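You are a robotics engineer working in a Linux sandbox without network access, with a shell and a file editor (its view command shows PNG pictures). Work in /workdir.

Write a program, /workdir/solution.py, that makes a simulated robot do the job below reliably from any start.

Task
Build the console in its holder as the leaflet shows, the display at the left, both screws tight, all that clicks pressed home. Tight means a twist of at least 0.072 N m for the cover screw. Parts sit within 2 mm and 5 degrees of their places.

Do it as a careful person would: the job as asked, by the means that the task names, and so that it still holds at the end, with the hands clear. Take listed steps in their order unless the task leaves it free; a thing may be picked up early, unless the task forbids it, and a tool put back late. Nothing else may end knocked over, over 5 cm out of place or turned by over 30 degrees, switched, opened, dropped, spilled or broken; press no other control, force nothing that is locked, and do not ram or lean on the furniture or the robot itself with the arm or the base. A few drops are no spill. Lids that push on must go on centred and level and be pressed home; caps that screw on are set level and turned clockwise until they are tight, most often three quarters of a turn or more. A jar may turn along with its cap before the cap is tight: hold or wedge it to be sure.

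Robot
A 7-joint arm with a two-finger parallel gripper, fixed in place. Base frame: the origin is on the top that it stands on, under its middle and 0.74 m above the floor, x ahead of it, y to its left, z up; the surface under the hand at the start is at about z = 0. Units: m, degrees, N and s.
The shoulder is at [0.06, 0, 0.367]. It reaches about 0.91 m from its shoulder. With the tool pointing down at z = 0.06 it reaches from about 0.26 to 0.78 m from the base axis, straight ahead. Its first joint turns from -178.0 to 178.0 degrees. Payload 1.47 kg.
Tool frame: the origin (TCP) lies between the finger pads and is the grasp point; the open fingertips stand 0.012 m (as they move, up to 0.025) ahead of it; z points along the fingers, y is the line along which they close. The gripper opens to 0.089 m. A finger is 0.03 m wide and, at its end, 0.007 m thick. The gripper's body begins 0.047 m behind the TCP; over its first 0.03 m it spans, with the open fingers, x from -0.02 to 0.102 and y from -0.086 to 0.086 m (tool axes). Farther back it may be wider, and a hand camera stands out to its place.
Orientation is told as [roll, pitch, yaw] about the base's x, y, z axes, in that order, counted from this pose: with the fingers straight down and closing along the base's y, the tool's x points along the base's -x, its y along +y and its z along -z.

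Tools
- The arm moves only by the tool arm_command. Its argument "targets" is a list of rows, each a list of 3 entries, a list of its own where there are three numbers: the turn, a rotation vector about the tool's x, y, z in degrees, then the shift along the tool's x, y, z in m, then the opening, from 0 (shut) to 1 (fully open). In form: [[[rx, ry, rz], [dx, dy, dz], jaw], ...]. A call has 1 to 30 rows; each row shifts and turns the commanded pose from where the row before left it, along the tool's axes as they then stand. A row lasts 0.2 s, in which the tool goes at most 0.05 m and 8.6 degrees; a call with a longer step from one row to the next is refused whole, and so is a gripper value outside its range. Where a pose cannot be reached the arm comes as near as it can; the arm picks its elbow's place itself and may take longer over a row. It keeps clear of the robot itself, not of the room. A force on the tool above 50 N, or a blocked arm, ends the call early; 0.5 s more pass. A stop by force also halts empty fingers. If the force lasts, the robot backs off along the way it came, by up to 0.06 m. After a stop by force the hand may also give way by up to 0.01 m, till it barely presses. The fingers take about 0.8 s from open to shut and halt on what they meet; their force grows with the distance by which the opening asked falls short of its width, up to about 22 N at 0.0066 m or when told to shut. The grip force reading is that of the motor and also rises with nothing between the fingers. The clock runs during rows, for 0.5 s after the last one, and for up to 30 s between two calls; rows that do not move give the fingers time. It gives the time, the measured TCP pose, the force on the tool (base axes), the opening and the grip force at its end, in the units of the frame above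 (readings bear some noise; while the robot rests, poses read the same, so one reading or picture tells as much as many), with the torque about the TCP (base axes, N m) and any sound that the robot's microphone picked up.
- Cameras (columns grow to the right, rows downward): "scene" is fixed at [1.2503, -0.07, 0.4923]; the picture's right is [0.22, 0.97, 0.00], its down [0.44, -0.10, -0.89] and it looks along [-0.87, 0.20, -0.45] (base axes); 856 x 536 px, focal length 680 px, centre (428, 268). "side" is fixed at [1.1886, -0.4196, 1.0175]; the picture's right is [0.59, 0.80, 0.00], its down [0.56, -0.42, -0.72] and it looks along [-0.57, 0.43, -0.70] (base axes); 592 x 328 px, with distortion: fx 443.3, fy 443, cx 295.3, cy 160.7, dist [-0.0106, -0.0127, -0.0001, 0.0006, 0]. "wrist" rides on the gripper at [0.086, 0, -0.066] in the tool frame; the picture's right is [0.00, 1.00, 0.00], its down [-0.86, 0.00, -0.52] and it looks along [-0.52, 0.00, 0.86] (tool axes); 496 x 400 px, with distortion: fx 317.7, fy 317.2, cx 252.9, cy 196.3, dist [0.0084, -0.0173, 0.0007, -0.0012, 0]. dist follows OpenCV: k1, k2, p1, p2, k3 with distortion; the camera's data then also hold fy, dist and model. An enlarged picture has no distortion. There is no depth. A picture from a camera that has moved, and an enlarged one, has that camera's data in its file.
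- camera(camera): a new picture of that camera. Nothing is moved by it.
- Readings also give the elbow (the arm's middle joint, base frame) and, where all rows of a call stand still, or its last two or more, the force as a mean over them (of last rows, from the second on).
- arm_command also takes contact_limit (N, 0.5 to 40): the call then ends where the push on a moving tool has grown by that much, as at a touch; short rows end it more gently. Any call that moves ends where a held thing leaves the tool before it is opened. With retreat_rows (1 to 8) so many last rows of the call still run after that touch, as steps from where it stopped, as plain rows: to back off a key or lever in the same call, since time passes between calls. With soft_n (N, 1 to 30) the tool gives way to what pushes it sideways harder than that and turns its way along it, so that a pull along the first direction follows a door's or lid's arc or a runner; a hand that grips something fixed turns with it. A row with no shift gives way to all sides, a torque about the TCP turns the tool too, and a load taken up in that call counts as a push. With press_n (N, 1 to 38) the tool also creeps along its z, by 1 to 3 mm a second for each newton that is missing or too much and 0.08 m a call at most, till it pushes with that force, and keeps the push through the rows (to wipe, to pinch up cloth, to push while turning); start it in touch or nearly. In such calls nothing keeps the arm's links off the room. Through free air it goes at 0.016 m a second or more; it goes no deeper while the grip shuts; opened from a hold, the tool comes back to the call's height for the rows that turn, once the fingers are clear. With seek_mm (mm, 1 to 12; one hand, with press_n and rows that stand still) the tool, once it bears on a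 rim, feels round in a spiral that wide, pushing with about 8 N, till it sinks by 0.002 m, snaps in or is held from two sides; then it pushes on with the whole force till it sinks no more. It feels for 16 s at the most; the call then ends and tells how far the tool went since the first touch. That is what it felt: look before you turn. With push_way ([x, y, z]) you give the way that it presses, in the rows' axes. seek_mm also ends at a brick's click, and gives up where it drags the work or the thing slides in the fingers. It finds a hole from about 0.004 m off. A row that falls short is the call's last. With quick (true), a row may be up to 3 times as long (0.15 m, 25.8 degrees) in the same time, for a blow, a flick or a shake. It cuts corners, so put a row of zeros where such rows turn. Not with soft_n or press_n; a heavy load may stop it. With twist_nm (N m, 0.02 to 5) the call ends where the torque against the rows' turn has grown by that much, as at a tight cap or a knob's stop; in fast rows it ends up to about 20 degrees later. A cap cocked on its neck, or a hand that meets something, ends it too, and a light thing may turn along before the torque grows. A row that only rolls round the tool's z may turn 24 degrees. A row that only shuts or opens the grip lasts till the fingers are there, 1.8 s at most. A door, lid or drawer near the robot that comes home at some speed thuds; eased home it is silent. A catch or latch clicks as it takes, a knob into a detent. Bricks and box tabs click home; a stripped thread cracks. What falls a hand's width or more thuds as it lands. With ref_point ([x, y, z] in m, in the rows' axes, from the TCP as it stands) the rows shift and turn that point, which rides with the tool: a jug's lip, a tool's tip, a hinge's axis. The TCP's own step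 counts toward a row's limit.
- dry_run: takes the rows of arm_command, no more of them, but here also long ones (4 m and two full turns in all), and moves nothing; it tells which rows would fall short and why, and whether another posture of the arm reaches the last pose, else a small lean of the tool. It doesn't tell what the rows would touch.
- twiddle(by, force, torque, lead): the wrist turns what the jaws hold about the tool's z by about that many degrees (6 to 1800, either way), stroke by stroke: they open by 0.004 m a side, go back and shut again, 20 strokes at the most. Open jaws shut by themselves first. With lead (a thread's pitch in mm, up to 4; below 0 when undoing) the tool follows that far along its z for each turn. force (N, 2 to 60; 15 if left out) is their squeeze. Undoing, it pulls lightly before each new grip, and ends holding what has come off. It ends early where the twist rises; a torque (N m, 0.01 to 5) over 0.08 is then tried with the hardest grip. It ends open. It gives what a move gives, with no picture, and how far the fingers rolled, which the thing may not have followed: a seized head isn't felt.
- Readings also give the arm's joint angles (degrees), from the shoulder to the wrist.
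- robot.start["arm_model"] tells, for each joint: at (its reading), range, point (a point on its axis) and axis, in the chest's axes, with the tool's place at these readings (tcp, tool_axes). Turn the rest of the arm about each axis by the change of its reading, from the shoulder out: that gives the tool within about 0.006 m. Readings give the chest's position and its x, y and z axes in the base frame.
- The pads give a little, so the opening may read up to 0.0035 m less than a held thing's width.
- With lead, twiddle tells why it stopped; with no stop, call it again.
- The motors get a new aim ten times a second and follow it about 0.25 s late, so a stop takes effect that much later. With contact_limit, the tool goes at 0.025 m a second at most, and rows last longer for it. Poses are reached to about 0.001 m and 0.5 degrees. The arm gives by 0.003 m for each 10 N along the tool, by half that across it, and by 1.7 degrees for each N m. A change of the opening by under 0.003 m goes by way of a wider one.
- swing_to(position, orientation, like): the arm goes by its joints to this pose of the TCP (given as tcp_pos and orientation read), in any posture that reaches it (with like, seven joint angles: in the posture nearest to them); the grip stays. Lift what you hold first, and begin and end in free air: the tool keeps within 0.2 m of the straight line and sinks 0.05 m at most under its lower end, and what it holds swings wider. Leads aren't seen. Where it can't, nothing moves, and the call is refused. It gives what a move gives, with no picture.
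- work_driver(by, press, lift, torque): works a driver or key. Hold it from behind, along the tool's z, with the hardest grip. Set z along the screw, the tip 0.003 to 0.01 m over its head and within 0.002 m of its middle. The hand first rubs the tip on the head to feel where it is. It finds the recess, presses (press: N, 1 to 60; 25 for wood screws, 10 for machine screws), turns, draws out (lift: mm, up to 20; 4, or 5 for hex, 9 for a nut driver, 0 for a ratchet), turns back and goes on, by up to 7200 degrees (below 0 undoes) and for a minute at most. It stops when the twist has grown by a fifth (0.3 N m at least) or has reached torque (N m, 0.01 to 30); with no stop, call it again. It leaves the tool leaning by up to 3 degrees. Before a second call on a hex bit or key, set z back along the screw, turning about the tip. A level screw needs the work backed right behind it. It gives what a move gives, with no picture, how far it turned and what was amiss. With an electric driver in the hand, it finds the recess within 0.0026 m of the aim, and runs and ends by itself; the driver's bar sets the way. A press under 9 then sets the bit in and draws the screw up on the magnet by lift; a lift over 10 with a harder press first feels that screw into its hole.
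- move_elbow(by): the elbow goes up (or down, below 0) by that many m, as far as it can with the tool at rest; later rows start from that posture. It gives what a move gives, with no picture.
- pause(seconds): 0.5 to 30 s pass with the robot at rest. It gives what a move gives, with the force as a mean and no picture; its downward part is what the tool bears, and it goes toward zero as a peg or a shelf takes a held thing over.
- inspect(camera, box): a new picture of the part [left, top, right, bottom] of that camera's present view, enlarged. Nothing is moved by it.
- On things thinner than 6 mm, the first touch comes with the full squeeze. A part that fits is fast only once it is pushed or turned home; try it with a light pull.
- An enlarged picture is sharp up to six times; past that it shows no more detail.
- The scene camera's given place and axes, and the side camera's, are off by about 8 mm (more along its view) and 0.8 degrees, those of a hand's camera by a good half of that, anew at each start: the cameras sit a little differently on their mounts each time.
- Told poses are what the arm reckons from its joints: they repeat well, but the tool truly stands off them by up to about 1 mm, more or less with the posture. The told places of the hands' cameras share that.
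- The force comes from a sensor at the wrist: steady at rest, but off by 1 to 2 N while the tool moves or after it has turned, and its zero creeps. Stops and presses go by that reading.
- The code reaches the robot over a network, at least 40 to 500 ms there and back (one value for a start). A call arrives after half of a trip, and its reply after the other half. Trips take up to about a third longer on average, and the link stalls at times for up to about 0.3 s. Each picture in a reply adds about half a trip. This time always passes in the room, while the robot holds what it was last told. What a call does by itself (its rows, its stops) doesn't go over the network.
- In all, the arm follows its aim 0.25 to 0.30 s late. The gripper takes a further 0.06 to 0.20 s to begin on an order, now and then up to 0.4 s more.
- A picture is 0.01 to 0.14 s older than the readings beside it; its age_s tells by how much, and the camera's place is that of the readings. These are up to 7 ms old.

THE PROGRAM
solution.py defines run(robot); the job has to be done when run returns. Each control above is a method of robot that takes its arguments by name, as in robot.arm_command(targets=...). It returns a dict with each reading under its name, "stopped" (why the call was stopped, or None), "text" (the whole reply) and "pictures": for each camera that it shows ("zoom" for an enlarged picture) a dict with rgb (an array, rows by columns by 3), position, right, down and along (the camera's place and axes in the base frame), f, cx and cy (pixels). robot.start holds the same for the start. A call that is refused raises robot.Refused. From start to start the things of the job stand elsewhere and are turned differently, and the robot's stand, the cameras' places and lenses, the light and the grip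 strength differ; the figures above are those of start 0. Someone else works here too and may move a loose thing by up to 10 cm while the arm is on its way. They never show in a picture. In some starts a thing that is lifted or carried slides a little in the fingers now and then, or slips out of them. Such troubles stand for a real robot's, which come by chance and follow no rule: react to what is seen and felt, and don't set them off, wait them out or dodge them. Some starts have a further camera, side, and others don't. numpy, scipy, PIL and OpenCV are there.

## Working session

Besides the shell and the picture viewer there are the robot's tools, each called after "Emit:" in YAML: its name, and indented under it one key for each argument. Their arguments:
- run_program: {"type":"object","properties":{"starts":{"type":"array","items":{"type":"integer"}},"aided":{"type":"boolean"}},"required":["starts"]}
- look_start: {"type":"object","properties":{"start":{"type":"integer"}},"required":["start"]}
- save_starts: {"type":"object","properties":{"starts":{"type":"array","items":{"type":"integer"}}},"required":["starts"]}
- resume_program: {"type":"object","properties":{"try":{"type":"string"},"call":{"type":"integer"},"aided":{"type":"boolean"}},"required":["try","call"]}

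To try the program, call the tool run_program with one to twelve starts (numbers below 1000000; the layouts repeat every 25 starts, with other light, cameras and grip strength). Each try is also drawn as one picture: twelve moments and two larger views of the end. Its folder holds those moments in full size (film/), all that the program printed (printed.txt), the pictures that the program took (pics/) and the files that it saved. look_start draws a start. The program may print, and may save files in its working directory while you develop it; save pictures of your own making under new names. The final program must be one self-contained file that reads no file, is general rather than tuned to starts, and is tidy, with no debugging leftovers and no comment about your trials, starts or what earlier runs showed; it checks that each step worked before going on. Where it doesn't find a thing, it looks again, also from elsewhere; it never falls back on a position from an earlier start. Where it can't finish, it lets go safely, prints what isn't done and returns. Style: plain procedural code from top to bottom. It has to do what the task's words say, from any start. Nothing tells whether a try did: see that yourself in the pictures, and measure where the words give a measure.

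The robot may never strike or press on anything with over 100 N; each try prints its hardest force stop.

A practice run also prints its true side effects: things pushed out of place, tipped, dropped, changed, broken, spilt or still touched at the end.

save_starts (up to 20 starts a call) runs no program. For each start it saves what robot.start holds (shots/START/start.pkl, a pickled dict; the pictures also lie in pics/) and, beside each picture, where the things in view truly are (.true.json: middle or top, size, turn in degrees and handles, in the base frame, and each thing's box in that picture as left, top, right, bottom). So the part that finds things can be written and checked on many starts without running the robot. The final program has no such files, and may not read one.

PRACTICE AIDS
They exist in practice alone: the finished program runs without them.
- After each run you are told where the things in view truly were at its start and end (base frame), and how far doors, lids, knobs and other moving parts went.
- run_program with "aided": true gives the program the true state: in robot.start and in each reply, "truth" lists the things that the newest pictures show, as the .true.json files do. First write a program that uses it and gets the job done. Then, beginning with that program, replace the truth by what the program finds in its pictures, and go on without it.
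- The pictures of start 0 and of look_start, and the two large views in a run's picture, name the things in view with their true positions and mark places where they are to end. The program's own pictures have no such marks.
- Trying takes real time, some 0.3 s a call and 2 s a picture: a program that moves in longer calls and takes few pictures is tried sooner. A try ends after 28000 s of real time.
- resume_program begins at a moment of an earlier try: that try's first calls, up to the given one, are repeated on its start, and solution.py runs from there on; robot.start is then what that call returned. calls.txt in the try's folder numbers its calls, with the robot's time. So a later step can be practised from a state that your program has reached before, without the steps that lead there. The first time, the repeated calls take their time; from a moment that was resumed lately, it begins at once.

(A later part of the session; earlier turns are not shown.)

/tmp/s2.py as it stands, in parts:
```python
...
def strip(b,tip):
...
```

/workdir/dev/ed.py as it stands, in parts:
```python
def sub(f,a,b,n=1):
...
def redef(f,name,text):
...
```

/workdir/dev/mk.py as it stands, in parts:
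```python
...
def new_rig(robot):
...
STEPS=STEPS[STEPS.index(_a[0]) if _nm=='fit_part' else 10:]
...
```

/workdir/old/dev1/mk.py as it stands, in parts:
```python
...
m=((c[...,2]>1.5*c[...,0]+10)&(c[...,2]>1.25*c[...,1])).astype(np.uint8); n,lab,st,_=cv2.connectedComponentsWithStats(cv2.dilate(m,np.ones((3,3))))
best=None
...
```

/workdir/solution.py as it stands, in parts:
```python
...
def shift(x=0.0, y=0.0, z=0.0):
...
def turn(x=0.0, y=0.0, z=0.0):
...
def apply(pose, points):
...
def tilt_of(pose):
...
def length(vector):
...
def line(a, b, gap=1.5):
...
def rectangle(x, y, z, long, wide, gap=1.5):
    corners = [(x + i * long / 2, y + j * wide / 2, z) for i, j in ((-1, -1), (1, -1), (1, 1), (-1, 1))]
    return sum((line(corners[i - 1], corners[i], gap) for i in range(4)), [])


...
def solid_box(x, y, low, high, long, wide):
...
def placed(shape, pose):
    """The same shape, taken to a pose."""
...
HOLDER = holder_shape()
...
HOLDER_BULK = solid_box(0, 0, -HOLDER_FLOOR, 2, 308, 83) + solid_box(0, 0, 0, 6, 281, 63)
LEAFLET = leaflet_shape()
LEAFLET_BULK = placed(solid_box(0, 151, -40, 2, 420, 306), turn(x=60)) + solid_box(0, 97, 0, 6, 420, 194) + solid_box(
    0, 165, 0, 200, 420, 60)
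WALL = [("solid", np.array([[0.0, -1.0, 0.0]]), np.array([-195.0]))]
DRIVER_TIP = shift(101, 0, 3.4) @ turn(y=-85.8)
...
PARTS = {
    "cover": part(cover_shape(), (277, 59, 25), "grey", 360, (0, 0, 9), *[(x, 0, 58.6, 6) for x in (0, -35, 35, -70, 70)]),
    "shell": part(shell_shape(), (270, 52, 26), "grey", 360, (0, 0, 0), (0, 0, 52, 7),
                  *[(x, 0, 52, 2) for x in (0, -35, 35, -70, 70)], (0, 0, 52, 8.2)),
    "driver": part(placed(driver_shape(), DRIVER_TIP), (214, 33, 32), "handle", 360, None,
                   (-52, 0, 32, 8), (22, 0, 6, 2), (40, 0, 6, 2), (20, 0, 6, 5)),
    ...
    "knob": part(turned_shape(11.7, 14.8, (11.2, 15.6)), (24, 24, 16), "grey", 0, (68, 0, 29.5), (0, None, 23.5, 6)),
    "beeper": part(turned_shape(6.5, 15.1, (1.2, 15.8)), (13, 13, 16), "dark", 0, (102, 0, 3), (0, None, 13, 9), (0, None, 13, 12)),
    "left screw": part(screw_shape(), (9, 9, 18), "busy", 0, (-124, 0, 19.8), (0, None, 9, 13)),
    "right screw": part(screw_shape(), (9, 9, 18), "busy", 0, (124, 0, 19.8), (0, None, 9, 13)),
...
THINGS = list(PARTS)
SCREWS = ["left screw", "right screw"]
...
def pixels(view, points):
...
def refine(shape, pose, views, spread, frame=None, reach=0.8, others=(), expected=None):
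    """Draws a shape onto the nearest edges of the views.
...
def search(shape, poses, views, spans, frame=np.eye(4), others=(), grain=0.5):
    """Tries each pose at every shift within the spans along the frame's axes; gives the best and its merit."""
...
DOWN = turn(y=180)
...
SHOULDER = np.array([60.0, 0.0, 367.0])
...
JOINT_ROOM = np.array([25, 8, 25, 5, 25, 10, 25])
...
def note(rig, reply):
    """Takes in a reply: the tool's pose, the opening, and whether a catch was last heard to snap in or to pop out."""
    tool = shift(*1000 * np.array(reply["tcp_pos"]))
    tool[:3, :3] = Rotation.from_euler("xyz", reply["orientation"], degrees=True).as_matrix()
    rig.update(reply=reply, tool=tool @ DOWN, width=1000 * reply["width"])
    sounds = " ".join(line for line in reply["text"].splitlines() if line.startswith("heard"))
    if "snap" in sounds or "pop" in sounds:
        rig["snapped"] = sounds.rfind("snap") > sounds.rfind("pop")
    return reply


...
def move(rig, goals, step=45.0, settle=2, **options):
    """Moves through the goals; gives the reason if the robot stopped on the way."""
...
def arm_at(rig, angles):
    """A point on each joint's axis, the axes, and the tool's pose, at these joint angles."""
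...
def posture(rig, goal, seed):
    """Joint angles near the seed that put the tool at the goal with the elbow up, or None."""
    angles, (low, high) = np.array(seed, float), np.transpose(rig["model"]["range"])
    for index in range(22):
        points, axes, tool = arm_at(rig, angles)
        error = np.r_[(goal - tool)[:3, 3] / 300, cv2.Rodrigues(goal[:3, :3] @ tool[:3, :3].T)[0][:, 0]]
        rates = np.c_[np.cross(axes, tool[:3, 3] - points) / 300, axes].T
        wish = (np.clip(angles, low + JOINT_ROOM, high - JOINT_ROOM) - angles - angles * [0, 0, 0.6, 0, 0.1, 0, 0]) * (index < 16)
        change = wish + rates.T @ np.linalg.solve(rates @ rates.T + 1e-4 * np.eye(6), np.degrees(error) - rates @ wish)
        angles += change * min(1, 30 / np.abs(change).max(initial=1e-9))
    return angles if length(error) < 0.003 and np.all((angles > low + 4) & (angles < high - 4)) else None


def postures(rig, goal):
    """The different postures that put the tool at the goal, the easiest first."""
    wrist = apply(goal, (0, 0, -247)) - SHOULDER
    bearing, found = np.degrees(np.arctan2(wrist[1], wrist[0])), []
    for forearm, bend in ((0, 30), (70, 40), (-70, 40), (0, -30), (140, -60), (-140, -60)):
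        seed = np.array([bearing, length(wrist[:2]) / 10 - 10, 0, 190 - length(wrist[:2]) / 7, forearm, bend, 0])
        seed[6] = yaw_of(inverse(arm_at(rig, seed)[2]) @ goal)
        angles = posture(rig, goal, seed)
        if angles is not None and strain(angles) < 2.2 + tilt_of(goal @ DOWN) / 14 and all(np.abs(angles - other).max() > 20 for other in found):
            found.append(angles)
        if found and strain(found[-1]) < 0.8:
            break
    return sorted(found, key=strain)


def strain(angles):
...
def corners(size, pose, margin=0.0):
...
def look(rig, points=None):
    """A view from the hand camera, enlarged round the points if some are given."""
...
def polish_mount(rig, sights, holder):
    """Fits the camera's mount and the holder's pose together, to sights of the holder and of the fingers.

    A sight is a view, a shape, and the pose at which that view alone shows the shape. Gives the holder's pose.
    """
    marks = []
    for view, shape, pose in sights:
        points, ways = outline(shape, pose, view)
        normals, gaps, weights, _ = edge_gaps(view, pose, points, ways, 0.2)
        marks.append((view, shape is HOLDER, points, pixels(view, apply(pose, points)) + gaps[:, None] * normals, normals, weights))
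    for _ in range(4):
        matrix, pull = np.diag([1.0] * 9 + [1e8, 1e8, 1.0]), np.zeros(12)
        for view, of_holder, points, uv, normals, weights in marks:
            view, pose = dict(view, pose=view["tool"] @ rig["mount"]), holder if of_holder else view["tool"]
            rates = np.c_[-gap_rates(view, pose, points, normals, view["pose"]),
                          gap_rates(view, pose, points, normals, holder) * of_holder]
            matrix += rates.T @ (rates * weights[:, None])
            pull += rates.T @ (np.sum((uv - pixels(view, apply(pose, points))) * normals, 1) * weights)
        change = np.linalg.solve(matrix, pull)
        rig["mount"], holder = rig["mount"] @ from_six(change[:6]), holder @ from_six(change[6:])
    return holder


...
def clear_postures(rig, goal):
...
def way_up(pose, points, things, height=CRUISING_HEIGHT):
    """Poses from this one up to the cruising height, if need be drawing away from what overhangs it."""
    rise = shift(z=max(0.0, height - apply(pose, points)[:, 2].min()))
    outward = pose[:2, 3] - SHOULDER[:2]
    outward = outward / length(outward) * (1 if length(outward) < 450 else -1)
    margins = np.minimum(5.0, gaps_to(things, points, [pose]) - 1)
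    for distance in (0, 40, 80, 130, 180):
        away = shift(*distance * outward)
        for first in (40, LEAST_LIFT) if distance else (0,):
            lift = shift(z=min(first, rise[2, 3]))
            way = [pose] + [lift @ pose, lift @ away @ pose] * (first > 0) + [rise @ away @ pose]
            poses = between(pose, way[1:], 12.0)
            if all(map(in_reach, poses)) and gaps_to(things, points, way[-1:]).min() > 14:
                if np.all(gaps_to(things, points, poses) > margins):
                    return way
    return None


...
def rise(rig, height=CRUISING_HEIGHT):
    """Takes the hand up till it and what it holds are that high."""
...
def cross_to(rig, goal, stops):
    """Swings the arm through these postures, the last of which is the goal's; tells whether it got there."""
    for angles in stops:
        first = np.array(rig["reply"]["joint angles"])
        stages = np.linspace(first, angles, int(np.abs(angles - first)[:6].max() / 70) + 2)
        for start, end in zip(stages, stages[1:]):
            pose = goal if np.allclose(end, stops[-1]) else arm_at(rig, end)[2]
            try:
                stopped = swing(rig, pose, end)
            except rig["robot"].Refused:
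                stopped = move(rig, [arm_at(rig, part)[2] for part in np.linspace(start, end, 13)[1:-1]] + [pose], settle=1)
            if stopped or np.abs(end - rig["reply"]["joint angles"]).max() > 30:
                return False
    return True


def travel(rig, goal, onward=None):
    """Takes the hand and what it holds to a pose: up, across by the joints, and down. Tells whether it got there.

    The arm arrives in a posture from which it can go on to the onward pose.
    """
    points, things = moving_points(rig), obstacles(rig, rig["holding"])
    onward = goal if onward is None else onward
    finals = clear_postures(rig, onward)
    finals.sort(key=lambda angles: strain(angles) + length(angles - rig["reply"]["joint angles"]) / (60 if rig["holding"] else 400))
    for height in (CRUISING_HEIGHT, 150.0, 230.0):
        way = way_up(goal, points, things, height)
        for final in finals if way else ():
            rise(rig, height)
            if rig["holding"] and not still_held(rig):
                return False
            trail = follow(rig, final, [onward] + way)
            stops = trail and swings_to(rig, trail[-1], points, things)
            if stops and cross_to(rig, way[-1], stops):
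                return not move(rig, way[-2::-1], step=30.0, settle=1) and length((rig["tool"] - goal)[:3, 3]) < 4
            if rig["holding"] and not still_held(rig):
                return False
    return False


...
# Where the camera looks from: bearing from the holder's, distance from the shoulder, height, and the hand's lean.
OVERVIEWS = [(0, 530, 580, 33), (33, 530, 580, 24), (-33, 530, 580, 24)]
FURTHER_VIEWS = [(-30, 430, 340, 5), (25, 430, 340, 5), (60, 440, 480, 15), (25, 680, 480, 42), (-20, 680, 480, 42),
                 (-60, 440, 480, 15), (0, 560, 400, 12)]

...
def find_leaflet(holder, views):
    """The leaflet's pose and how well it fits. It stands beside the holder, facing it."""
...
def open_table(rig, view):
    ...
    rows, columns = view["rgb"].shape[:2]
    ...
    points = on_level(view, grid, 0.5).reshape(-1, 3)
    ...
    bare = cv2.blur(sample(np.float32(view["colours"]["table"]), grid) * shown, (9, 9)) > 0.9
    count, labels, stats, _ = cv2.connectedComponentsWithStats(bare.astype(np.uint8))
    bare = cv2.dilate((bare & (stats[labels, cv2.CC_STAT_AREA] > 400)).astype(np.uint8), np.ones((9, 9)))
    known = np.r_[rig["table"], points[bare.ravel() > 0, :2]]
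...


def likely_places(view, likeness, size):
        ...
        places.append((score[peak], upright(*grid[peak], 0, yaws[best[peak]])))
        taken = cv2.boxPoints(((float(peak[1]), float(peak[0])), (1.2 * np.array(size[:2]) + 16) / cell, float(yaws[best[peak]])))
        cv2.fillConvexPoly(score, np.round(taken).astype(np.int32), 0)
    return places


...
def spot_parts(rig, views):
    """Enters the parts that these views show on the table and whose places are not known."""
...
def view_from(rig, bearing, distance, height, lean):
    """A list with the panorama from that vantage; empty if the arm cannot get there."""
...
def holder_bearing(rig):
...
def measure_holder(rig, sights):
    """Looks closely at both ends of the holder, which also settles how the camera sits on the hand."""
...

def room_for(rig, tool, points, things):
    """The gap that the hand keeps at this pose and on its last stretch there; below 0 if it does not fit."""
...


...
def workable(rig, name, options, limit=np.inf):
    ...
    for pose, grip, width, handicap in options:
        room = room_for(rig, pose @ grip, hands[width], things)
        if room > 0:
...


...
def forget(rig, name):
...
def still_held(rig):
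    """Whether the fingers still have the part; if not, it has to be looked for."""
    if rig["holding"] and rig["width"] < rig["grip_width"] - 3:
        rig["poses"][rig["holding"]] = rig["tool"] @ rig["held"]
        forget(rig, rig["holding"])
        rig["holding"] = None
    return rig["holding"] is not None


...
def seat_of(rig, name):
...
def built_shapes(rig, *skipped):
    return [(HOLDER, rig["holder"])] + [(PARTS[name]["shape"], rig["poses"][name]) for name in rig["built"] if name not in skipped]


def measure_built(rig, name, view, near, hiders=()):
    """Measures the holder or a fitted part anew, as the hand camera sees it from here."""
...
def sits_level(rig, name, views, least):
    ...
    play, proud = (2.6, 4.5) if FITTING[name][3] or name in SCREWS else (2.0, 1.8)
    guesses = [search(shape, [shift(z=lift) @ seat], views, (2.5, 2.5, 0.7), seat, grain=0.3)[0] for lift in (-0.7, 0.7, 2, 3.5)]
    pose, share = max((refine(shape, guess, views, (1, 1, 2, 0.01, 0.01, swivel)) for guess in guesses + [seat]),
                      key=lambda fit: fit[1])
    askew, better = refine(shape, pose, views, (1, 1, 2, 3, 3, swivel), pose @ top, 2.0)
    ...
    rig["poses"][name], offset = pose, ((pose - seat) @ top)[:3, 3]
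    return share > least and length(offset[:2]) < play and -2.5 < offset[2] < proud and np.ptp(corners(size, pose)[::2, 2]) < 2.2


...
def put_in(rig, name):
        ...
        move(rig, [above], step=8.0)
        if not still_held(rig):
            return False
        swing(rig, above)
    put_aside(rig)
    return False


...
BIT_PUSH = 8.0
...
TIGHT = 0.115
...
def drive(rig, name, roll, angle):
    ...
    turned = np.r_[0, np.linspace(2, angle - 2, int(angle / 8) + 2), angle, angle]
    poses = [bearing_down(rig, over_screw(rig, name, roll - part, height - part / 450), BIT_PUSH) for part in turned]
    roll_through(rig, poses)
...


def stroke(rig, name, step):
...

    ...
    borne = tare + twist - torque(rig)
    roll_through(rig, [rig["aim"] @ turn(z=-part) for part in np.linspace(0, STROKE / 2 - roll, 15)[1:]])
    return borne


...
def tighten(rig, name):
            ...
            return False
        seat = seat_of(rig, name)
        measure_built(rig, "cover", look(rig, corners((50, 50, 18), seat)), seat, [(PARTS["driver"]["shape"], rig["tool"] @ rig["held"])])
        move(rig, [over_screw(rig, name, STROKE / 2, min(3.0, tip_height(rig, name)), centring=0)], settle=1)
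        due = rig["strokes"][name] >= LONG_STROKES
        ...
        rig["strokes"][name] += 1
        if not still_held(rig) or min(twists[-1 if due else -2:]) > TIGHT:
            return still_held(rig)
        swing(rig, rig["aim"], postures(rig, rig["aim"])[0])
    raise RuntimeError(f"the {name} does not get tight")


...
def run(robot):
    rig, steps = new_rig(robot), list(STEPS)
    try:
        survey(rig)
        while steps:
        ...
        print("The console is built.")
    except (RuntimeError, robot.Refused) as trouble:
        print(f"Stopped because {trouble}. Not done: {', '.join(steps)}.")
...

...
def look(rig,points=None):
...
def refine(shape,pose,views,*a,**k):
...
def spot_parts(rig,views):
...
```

```bash
cd /workdir; export OMP_NUM_THREADS=1 OPENBLAS_NUM_THREADS=1; cp -r src old/src_050; cat > /tmp/e.py <<'E'
exec(open('/workdir/dev/ed.py').read())
sub('g_find','''OVERVIEWS = [(0, 530, 580, 33), (33, 530, 580, 24), (-33, 530, 580, 24)]
''','''OVERVIEWS = [(0, 530, 580, 33), (33, 530, 580, 24), (-33, 530, 580, 24)]
OTHER_OVERVIEWS = [(0, 460, 600, 42), (28, 460, 600, 35), (-28, 460, 600, 35)]
''')
sub('g_find','''    count, labels, stats, _ = cv2.connectedComponentsWithStats(bare.astype(np.uint8))
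''','''    labels, stats = cv2.connectedComponentsWithStats(bare.astype(np.uint8))[1:3]
''')
redef('g_find','survey','''
def find_fixtures(rig, bearing):
    """Enters the holder and the leaflet that tells its left from its right. Gives the views, and the holder's best one."""
    for vantages in (OVERVIEWS, OTHER_OVERVIEWS):
        views = [view for aside, *rest in vantages for view in view_from(rig, bearing + aside, *rest)]
        views = [dict(view, pose=view["tool"] @ rig["mount"]) for view in views]
        fits = [(*refine(HOLDER, pose, [view], (5, 5, 0.5, 0.01, 0.01, 2), reach=2.5), view)
                for view, pose in zip(views, map(blue_frame, views)) if pose is not None]
        if fits and rig["finger sights"]:
            holder, _, overview = max(fits, key=lambda fit: fit[1])
            leaflet, share = find_leaflet(holder, views)
            if share > 0.45:
                rig["holder"] = holder if holder[:3, 0] @ leaflet[:3, 0] > 0 else holder @ turn(z=180)
                rig["fixtures"] = {"holder": (HOLDER_BULK, holder), "leaflet": (LEAFLET_BULK, leaflet), "wall": (WALL, leaflet)}
                return views, overview
    raise RuntimeError("the hand camera gave no clear picture of the holder, the leaflet and the fingers")


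def survey(rig):
    """Finds the holder, the leaflet and the parts."""
    move(rig, [shift(z=70) @ rig["aim"]], settle=0)
    bearing = holder_bearing(rig)
    views, overview = find_fixtures(rig, bearing)
    measure_holder(rig, [(overview, HOLDER, rig["holder"])])
    spot_parts(rig, [dict(view, pose=view["tool"] @ rig["mount"]) for view in views])
    for aside, *rest in FURTHER_VIEWS:
        if len(rig["poses"]) < len(THINGS):
            spot_parts(rig, view_from(rig, bearing + aside, *rest))
    screws = {name: rig["poses"][name] for name in SCREWS if name in rig["poses"]}
    rig["poses"].update(zip(screws, sorted(screws.values(), key=lambda pose: length(pose[:2, 3] - SHOULDER[:2]))))
''')
sub('e_arm','''    bearing, found = np.degrees(np.arctan2(wrist[1], wrist[0])), []
''','''    bearing, limit, found = np.degrees(np.arctan2(wrist[1], wrist[0])), 2.2 + tilt_of(goal @ DOWN) / 14, []
''')
sub('e_arm','strain(angles) < 2.2 + tilt_of(goal @ DOWN) / 14 and','strain(angles) < limit and')
sub('j_screw','''        seat = seat_of(rig, name)
        measure_built(rig, "cover", look(rig, corners((50, 50, 18), seat)), seat, [(PARTS["driver"]["shape"], rig["tool"] @ rig["held"])])
''','''        seat, driver = seat_of(rig, name), (PARTS["driver"]["shape"], rig["tool"] @ rig["held"])
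        measure_built(rig, "cover", look(rig, corners((50, 50, 18), seat)), seat, [driver])
''')
sub('c_parts','''LEAFLET_BULK = placed(solid_box(0, 151, -40, 2, 420, 306), turn(x=60)) + solid_box(0, 97, 0, 6, 420, 194) + solid_box(
    0, 165, 0, 200, 420, 60)
''','''LEAFLET_BULK = (placed(solid_box(0, 151, -40, 2, 420, 306), turn(x=60)) + solid_box(0, 97, 0, 6, 420, 194)
                + solid_box(0, 165, 0, 200, 420, 60))
''')
sub('k_run','except (RuntimeError, robot.Refused) as trouble','except troubles as trouble',2)
sub('k_run','''    rig, steps = new_rig(robot), list(STEPS)
''','''    rig, steps = new_rig(robot), list(STEPS)
    troubles = RuntimeError, LookupError, ValueError, cv2.error, robot.Refused
''')
E
python /tmp/e.py; python dev/mk.py final; cat > dev/lint.py <<'E'
import ast,collections
src=open('/workdir/solution.py').read(); t=ast.parse(src)
loads=collections.Counter(n.id for n in ast.walk(t) if isinstance(n,ast.Name) and isinstance(n.ctx,ast.Load))
top=set()
for n in t.body:
    if isinstance(n,ast.FunctionDef): names=[n.name]
    elif isinstance(n,ast.Assign): names=[x.id for g in n.targets for x in ast.walk(g) if isinstance(x,ast.Name)]
    elif isinstance(n,(ast.Import,ast.ImportFrom)): names=[a.asname or a.name for a in n.names]
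    else: names=[]
    for x in names:
        if x in top: print('twice',x)
        top.add(x)
        if not loads[x] and x!='run': print('unused global',x)
import builtins
for f in t.body:
    if isinstance(f,ast.FunctionDef):
        st={n.id for n in ast.walk(f) if isinstance(n,ast.Name) and isinstance(n.ctx,ast.Store)}|{a.arg for a in ast.walk(f) if isinstance(a,ast.arg)}
        ld={n.id for n in ast.walk(f) if isinstance(n,ast.Name) and isinstance(n.ctx,ast.Load)}
        for x in st-ld-{'_'}: print('unused local',f.name,x)
        for x in ld-st-top-set(dir(builtins)): print('undefined',f.name,x)
        for x in st&top: print('shadows',f.name,x)
for i,l in enumerate(src.splitlines(),1):
    if len(l)>128: print('long',i,len(l),l.strip()[:50])
E
python dev/lint.py; wc -l solution.py; grep -n -i "open(\|truth\|trial\|debug\|start [0-9]" solution.py | head
```

```text
shadows rectangle corners
shadows note line
shadows way_up rise
shadows cross_to part
unused local room_for rig
shadows drive part
shadows stroke part
undefined run trouble
long 279 132 "beeper": part(turned_shape(6.5, 15.1, (1.2, 15.8)
long 596 130 wish = (np.clip(angles, low + JOINT_ROOM, high - J
long 714 132 marks.append((view, shape is HOLDER, points, pixel
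long 896 132 finals.sort(key=lambda angles: strain(angles) + le
long 1055 130 taken = cv2.boxPoints(((float(peak[1]), float(peak
long 1646 131 return [(HOLDER, rig["holder"])] + [(PARTS[name]["
long 1691 129 guesses = [search(shape, [shift(z=lift) @ seat], v
long 1698 129 return share > least and length(offset[:2]) < play
2080 solution.py
```

```bash
cd /workdir; export OMP_NUM_THREADS=1 OPENBLAS_NUM_THREADS=1; cat > /tmp/e.py <<'E'
exec(open('/workdir/dev/ed.py').read())
sub('b_shape','''    corners = [(x + i''','''    ends = [(x + i''')
sub('b_shape','line(corners[i - 1], corners[i], gap)','line(ends[i - 1], ends[i], gap)')
sub('e_arm','''" ".join(line for line in reply["text"].splitlines() if line.startswith("heard"))''','''" ".join(text for text in reply["text"].splitlines() if text.startswith("heard"))''')
sub('f_route','    rise = shift(z=max(0.0','    climb = shift(z=max(0.0')
sub('f_route','min(first, rise[2, 3])','min(first, climb[2, 3])')
sub('f_route','[rise @ away @ pose]','[climb @ away @ pose]')
sub('f_route','[arm_at(rig, part)[2] for part in np.linspace','[arm_at(rig, step)[2] for step in np.linspace')
sub('j_screw','roll - part, height - part / 450), BIT_PUSH) for part in turned]','roll - spin, height - spin / 450), BIT_PUSH) for spin in turned]')
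sub('j_screw','turn(z=-part) for part in np','turn(z=-spin) for spin in np')
sub('h_grip','def room_for(rig, tool','def room_for(tool')
sub('h_grip','room_for(rig, pose','room_for(pose')
sub('c_parts','''(102, 0, 3), (0, None, 13, 9), (0, None, 13, 12)),''','''(102, 0, 3),
                   (0, None, 13, 9), (0, None, 13, 12)),''')
sub('e_arm','''        wish = (np.clip(angles, low + JOINT_ROOM, high - JOINT_ROOM) - angles - angles * [0, 0, 0.6, 0, 0.1, 0, 0]) * (index < 16)
''','''        roomy = np.clip(angles, low + JOINT_ROOM, high - JOINT_ROOM)
        wish = (roomy - angles - angles * [0, 0, 0.6, 0, 0.1, 0, 0]) * (index < 16)
''')
sub('e_arm','''        marks.append((view, shape is HOLDER, points, pixels(view, apply(pose, points)) + gaps[:, None] * normals, normals, weights))
''','''        uv = pixels(view, apply(pose, points)) + gaps[:, None] * normals
        marks.append((view, shape is HOLDER, points, uv, normals, weights))
''')
sub('f_route','''    finals = clear_postures(rig, onward)
    finals.sort(key=lambda angles: strain(angles) + length(angles - rig["reply"]["joint angles"]) / (60 if rig["holding"] else 400))
''','''    finals, leeway = clear_postures(rig, onward), 60 if rig["holding"] else 400
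    finals.sort(key=lambda angles: strain(angles) + length(angles - rig["reply"]["joint angles"]) / leeway)
''')
sub('g_find','''        taken = cv2.boxPoints(((float(peak[1]), float(peak[0])), (1.2 * np.array(size[:2]) + 16) / cell, float(yaws[best[peak]])))
''','''        middle, sides = (float(peak[1]), float(peak[0])), (1.2 * np.array(size[:2]) + 16) / cell
        taken = cv2.boxPoints((middle, sides, float(yaws[best[peak]])))
''')
sub('i_build','''    return [(HOLDER, rig["holder"])] + [(PARTS[name]["shape"], rig["poses"][name]) for name in rig["built"] if name not in skipped]
''','''    parts = [(PARTS[name]["shape"], rig["poses"][name]) for name in rig["built"] if name not in skipped]
    return [(HOLDER, rig["holder"])] + parts
''')
sub('i_build','''    guesses = [search(shape, [shift(z=lift) @ seat], views, (2.5, 2.5, 0.7), seat, grain=0.3)[0] for lift in (-0.7, 0.7, 2, 3.5)]
''','''    guesses = [search(shape, [shift(z=lift) @ seat], views, (2.5, 2.5, 0.7), seat, grain=0.3)[0]
               for lift in (-0.7, 0.7, 2, 3.5)]
''')
sub('i_build','''    return share > least and length(offset[:2]) < play and -2.5 < offset[2] < proud and np.ptp(corners(size, pose)[::2, 2]) < 2.2
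''','''    level = np.ptp(corners(size, pose)[::2, 2]) < 2.2
    return share > least and level and length(offset[:2]) < play and -2.5 < offset[2] < proud
''')
E
python /tmp/e.py; python dev/mk.py final; python dev/lint.py; grep -c "" solution.py; awk 'BEGIN{b=0} /^$/{b++; if(b>2) print "blank",NR; next} {b=0}' solution.py; grep -n -B2 "^# ------" solution.py | grep -v "^[0-9]*-$" | grep -v "^--" | head -20
python dev/mk.py; cat >> solution.py <<'E'
OVERVIEWS,OTHER_OVERVIEWS=OTHER_OVERVIEWS,OVERVIEWS
STEPS=[]
def survey(rig):
    move(rig, [shift(z=70) @ rig["aim"]], settle=0)
    find_fixtures(rig, holder_bearing(rig)); print([l for l in TRACE if 'find_leaflet' in l or '!' in l])
E
```

```text
undefined run trouble
2087
14:# ---------------------------------------------------------------- poses
67:# ---------------------------------------------------------------- shapes
121-    return items
123:# ---------------------------------------------------------------- the parts and the hand
294:# ---------------------------------------------------------------- fitting shapes to pictures
510:# ---------------------------------------------------------------- the arm and its camera
731:# ---------------------------------------------------------------- getting about
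915:# ---------------------------------------------------------------- finding the things
1336:# ---------------------------------------------------------------- taking things and setting them down
1597:# ---------------------------------------------------------------- fitting the parts
1808:# ---------------------------------------------------------------- the screwdriver
2044:# ---------------------------------------------------------------- the job
```

Emit:
run_program:
  starts: [1,8,10]

```text
start 1: the program ran to its end; ended at 29 s after 42 calls; force stops 0; side effects: none; picture: runs/051_start1/film.png
truly, at the start (base frame, m): console shell middle [0.112, 0.298, 0.013], turned 101.0 degrees; display board middle [0.44, 0.335, 0.008], turned -134.0 degrees; key board middle [0.301, 0.166, 0.017], turned 58.0 degrees; console cover middle [0.128, 0.622, 0.013], turned 86.0 degrees; green button middle [0.412, 0.478, 0.011], turned 49.0 degrees; yellow button middle [0.252, 0.694, 0.011], turned -171.0 degrees; red button middle [0.221, 0.706, 0.011], turned -10.0 degrees; cover screw middle [0.295, 0.735, 0.009], turned -163.0 degrees; cover screw middle [0.247, 0.64, 0.009], turned -27.0 degrees; beeper middle [0.443, 0.08, 0.008], turned -166.0 degrees; display window middle [0.236, 0.058, 0.005], turned 85.0 degrees; speed knob middle [0.345, 0.483, 0.008], turned -134.0 degrees; safety tag middle [0.199, 0.556, 0.012], turned -104.0 degrees
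truly, at the end (base frame, m): console shell middle [0.112, 0.298, 0.013], turned 101.0 degrees; display board middle [0.44, 0.335, 0.008], turned -134.0 degrees; key board middle [0.301, 0.166, 0.017], turned 58.0 degrees; console cover middle [0.128, 0.622, 0.013], turned 86.0 degrees; green button middle [0.412, 0.478, 0.011], turned 49.0 degrees; yellow button middle [0.252, 0.694, 0.011], turned -171.0 degrees; red button middle [0.221, 0.706, 0.011], turned -10.0 degrees; cover screw middle [0.295, 0.735, 0.009], turned -163.0 degrees; cover screw middle [0.247, 0.64, 0.009], turned -27.0 degrees; beeper middle [0.443, 0.08, 0.008], turned -166.0 degrees; display window middle [0.236, 0.058, 0.005], turned 85.0 degrees; speed knob middle [0.345, 0.483, 0.008], turned -134.0 degrees; safety tag middle [0.199, 0.556, 0.012], turned -104.0 degrees
['  42   25.0 find_leaflet <248.5 423.4 7.1 y89.8 t0.0> (  ) -> (<-24.0 534.5 -2.7 y90.3 t0.3> 0.693)']
The console is built.
calls 42 time 25 cpu 6 odd 0

start 8: the program ran to its end; ended at 37 s after 43 calls; force stops 0; side effects: none; picture: runs/051_start8/film.png
truly, at the start (base frame, m): console shell middle [0.683, 0.171, 0.013], turned 48.0 degrees; display board middle [0.596, 0.264, 0.008], turned -58.0 degrees; key board middle [0.589, 0.429, 0.017], turned -94.0 degrees; console cover middle [0.411, -0.107, 0.013], turned 41.0 degrees; green button middle [0.261, 0.035, 0.011], turned -87.0 degrees; yellow button middle [0.197, -0.055, 0.011], turned -148.0 degrees; red button middle [0.549, 0.066, 0.011], turned 143.0 degrees; cover screw middle [0.223, -0.078, 0.009], turned 94.0 degrees; beeper middle [0.685, 0.3, 0.008], turned 130.0 degrees; display window middle [0.405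, 0.338, 0.005], turned 58.0 degrees; speed knob middle [0.414, 0.242, 0.008], turned 4.0 degrees; safety tag middle [0.459, 0.217, 0.012], turned 58.0 degrees; console leaflet middle [0.678, -0.145, 0.133], turned -135.0 degrees; cross screwdriver middle [0.423, -0.209, 0.015], turned 46.0 degrees
truly, at the end (base frame, m): console shell middle [0.683, 0.171, 0.013], turned 48.0 degrees; display board middle [0.596, 0.264, 0.008], turned -58.0 degrees; key board middle [0.589, 0.429, 0.017], turned -94.0 degrees; console cover middle [0.411, -0.107, 0.013], turned 41.0 degrees; green button middle [0.261, 0.035, 0.011], turned -87.0 degrees; yellow button middle [0.197, -0.055, 0.011], turned -148.0 degrees; red button middle [0.549, 0.066, 0.011], turned 143.0 degrees; cover screw middle [0.238, -0.165, 0.017], turned -135.0 degrees; cover screw middle [0.223, -0.078, 0.009], turned 94.0 degrees; beeper middle [0.685, 0.3, 0.008], turned 130.0 degrees; display window middle [0.405, 0.338, 0.005], turned 58.0 degrees; speed knob middle [0.414, 0.242, 0.008], turned 4.0 degrees; safety tag middle [0.459, 0.217, 0.012], turned 58.0 degrees
['  43   31.2 find_leaflet <448.1 93.1 9.9 y45.0 t0.0> (  ) -> (<611.4 -75.4 3.4 y-135.1 t0.4> 0.651)']
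The console is built.
calls 43 time 31 cpu 6 odd 0

start 10: the program ran to its end; ended at 27 s after 43 calls; force stops 0; side effects: none; picture: runs/051_start10/film.png
truly, at the start (base frame, m): console shell middle [0.748, -0.188, 0.013], turned -13.0 degrees; display board middle [0.571, 0.066, 0.008], turned 1.0 degrees; key board middle [0.691, -0.029, 0.017], turned -174.0 degrees; console cover middle [0.21, -0.209, 0.013], turned 177.0 degrees; green button middle [0.143, -0.084, 0.011], turned -94.0 degrees; yellow button middle [0.272, 0.021, 0.011], turned -33.0 degrees; red button middle [0.46, -0.234, 0.011], turned 107.0 degrees; cover screw middle [0.233, -0.13, 0.009], turned -9.0 degrees; cover screw middle [0.068, -0.135, 0.017], turned 180.0 degrees; beeper middle [0.752, -0.079, 0.008], turned 143.0 degrees; display window middle [0.847, -0.051, 0.005], turned -134.0 degrees; speed knob middle [0.466, -0.296, 0.008], turned -63.0 degrees; safety tag middle [0.446, -0.007, 0.012], turned -94.0 degrees; console leaflet middle [0.446, -0.462, 0.133], turned -179.0 degrees
truly, at the end (base frame, m): console shell middle [0.748, -0.188, 0.013], turned -13.0 degrees; display board middle [0.571, 0.066, 0.008], turned 1.0 degrees; key board middle [0.691, -0.029, 0.017], turned -174.0 degrees; console cover middle [0.21, -0.209, 0.013], turned 177.0 degrees; green button middle [0.143, -0.084, 0.011], turned -94.0 degrees; yellow button middle [0.272, 0.021, 0.011], turned -33.0 degrees; red button middle [0.46, -0.234, 0.011], turned 107.0 degrees; cover screw middle [0.233, -0.13, 0.009], turned -9.0 degrees; cover screw middle [0.068, -0.135, 0.017], turned 180.0 degrees; beeper middle [0.752, -0.079, 0.008], turned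 143.0 degrees; display window middle [0.847, -0.051, 0.005], turned -134.0 degrees; speed knob middle [0.466, -0.296, 0.008], turned -63.0 degrees; safety tag middle [0.446, -0.007, 0.012], turned -94.0 degrees
['  43   23.9 find_leaflet <431.6 -98.0 6.5 y179.9 t0.0> (  ) -> (<446.1 -366.0 1.7 y-179.1 t0.3> 0.807)']
The console is built.
calls 43 time 24 cpu 5 odd 0
```

```bash
cd /workdir; ls runs/050_start160; sed -n '84,88p' runs/050_start160/calls.txt | cut -c1-250; cat runs/050_start160/printed.txt; ls runs/050_start160/pics | wc -l; df -h . | tail -1
```

```text
calls.txt
film
film.png
log.pkl
pics
printed.txt
rigs.pkl
solution.py
trace.txt
84 109.0 s arm_command
85 109.2 s inspect
86 111.6 s arm_command
87 115.5 s swing_to
88 116.6 s arm_command
The console is built.
calls 1020 time 1507 cpu 101 odd 11
568
/dev/vda        252G   12G   70G  15% /
```

```bash
cd /workdir; cat > /tmp/e.py <<'E'
exec(open('/workdir/dev/ed.py').read())
sub('h_grip','''        rig["poses"][rig["holding"]] = rig["tool"] @ rig["held"]
        forget(rig, rig["holding"])
''','''        print(f"The {rig['holding']} slipped out of the hand.")
        rig["poses"][rig["holding"]] = rig["tool"] @ rig["held"]
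        forget(rig, rig["holding"])
''')
sub('j_screw','''        if not still_held(rig) or min(twists[-1 if due else -2:]) > TIGHT:
            return still_held(rig)
''','''        if not still_held(rig):
            return False
        if min(twists[-1 if due else -2:]) > TIGHT:
            print(f"The {name} is tight: it bore {twists[-1]:.2f} N m.")
            return True
''')
s=open('/workdir/src/b_shape.py').read().rstrip('\n')+'\n\n\n'; open('/workdir/src/b_shape.py','w').write(s)
E
python /tmp/e.py; python dev/mk.py final; python dev/lint.py; sed -n 119,126p solution.py; tail -22 solution.py; export OMP_NUM_THREADS=1 OPENBLAS_NUM_THREADS=1; python dev/d3.py 3 2>&1 | tail -3; python dev/mk.py final; md5sum solution.py
```

```text
undefined run trouble
        else:
            items.append((kind, np.c_[apply(pose, first[:, :3]), first[:, 3:]], second @ pose[:3, :3].T))
    return items


# ---------------------------------------------------------------- the parts and the hand

def frame_walls(low, high, long, wide, thick):
            put_aside(rig)
    rise(rig)


def run(robot):
    rig, steps = new_rig(robot), list(STEPS)
    troubles = RuntimeError, LookupError, ValueError, cv2.error, robot.Refused
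    try:
        survey(rig)
        while steps:
            if steps[0] in PARTS:
                fit_part(rig, steps[0])
            else:
                tighten_screws(rig)
            steps.pop(0)
        print("The console is built.")
    except troubles as trouble:
        print(f"Stopped because {trouble}. Not done: {', '.join(steps)}.")
    try:
        stand_clear(rig)
    except troubles as trouble:
        print(f"The hand could not stand clear: {trouble}.")
3 709 0 [34, 34, 34] ['The console is built.']
03e99b47210991cacc6ae46ad1444efb  solution.py
```

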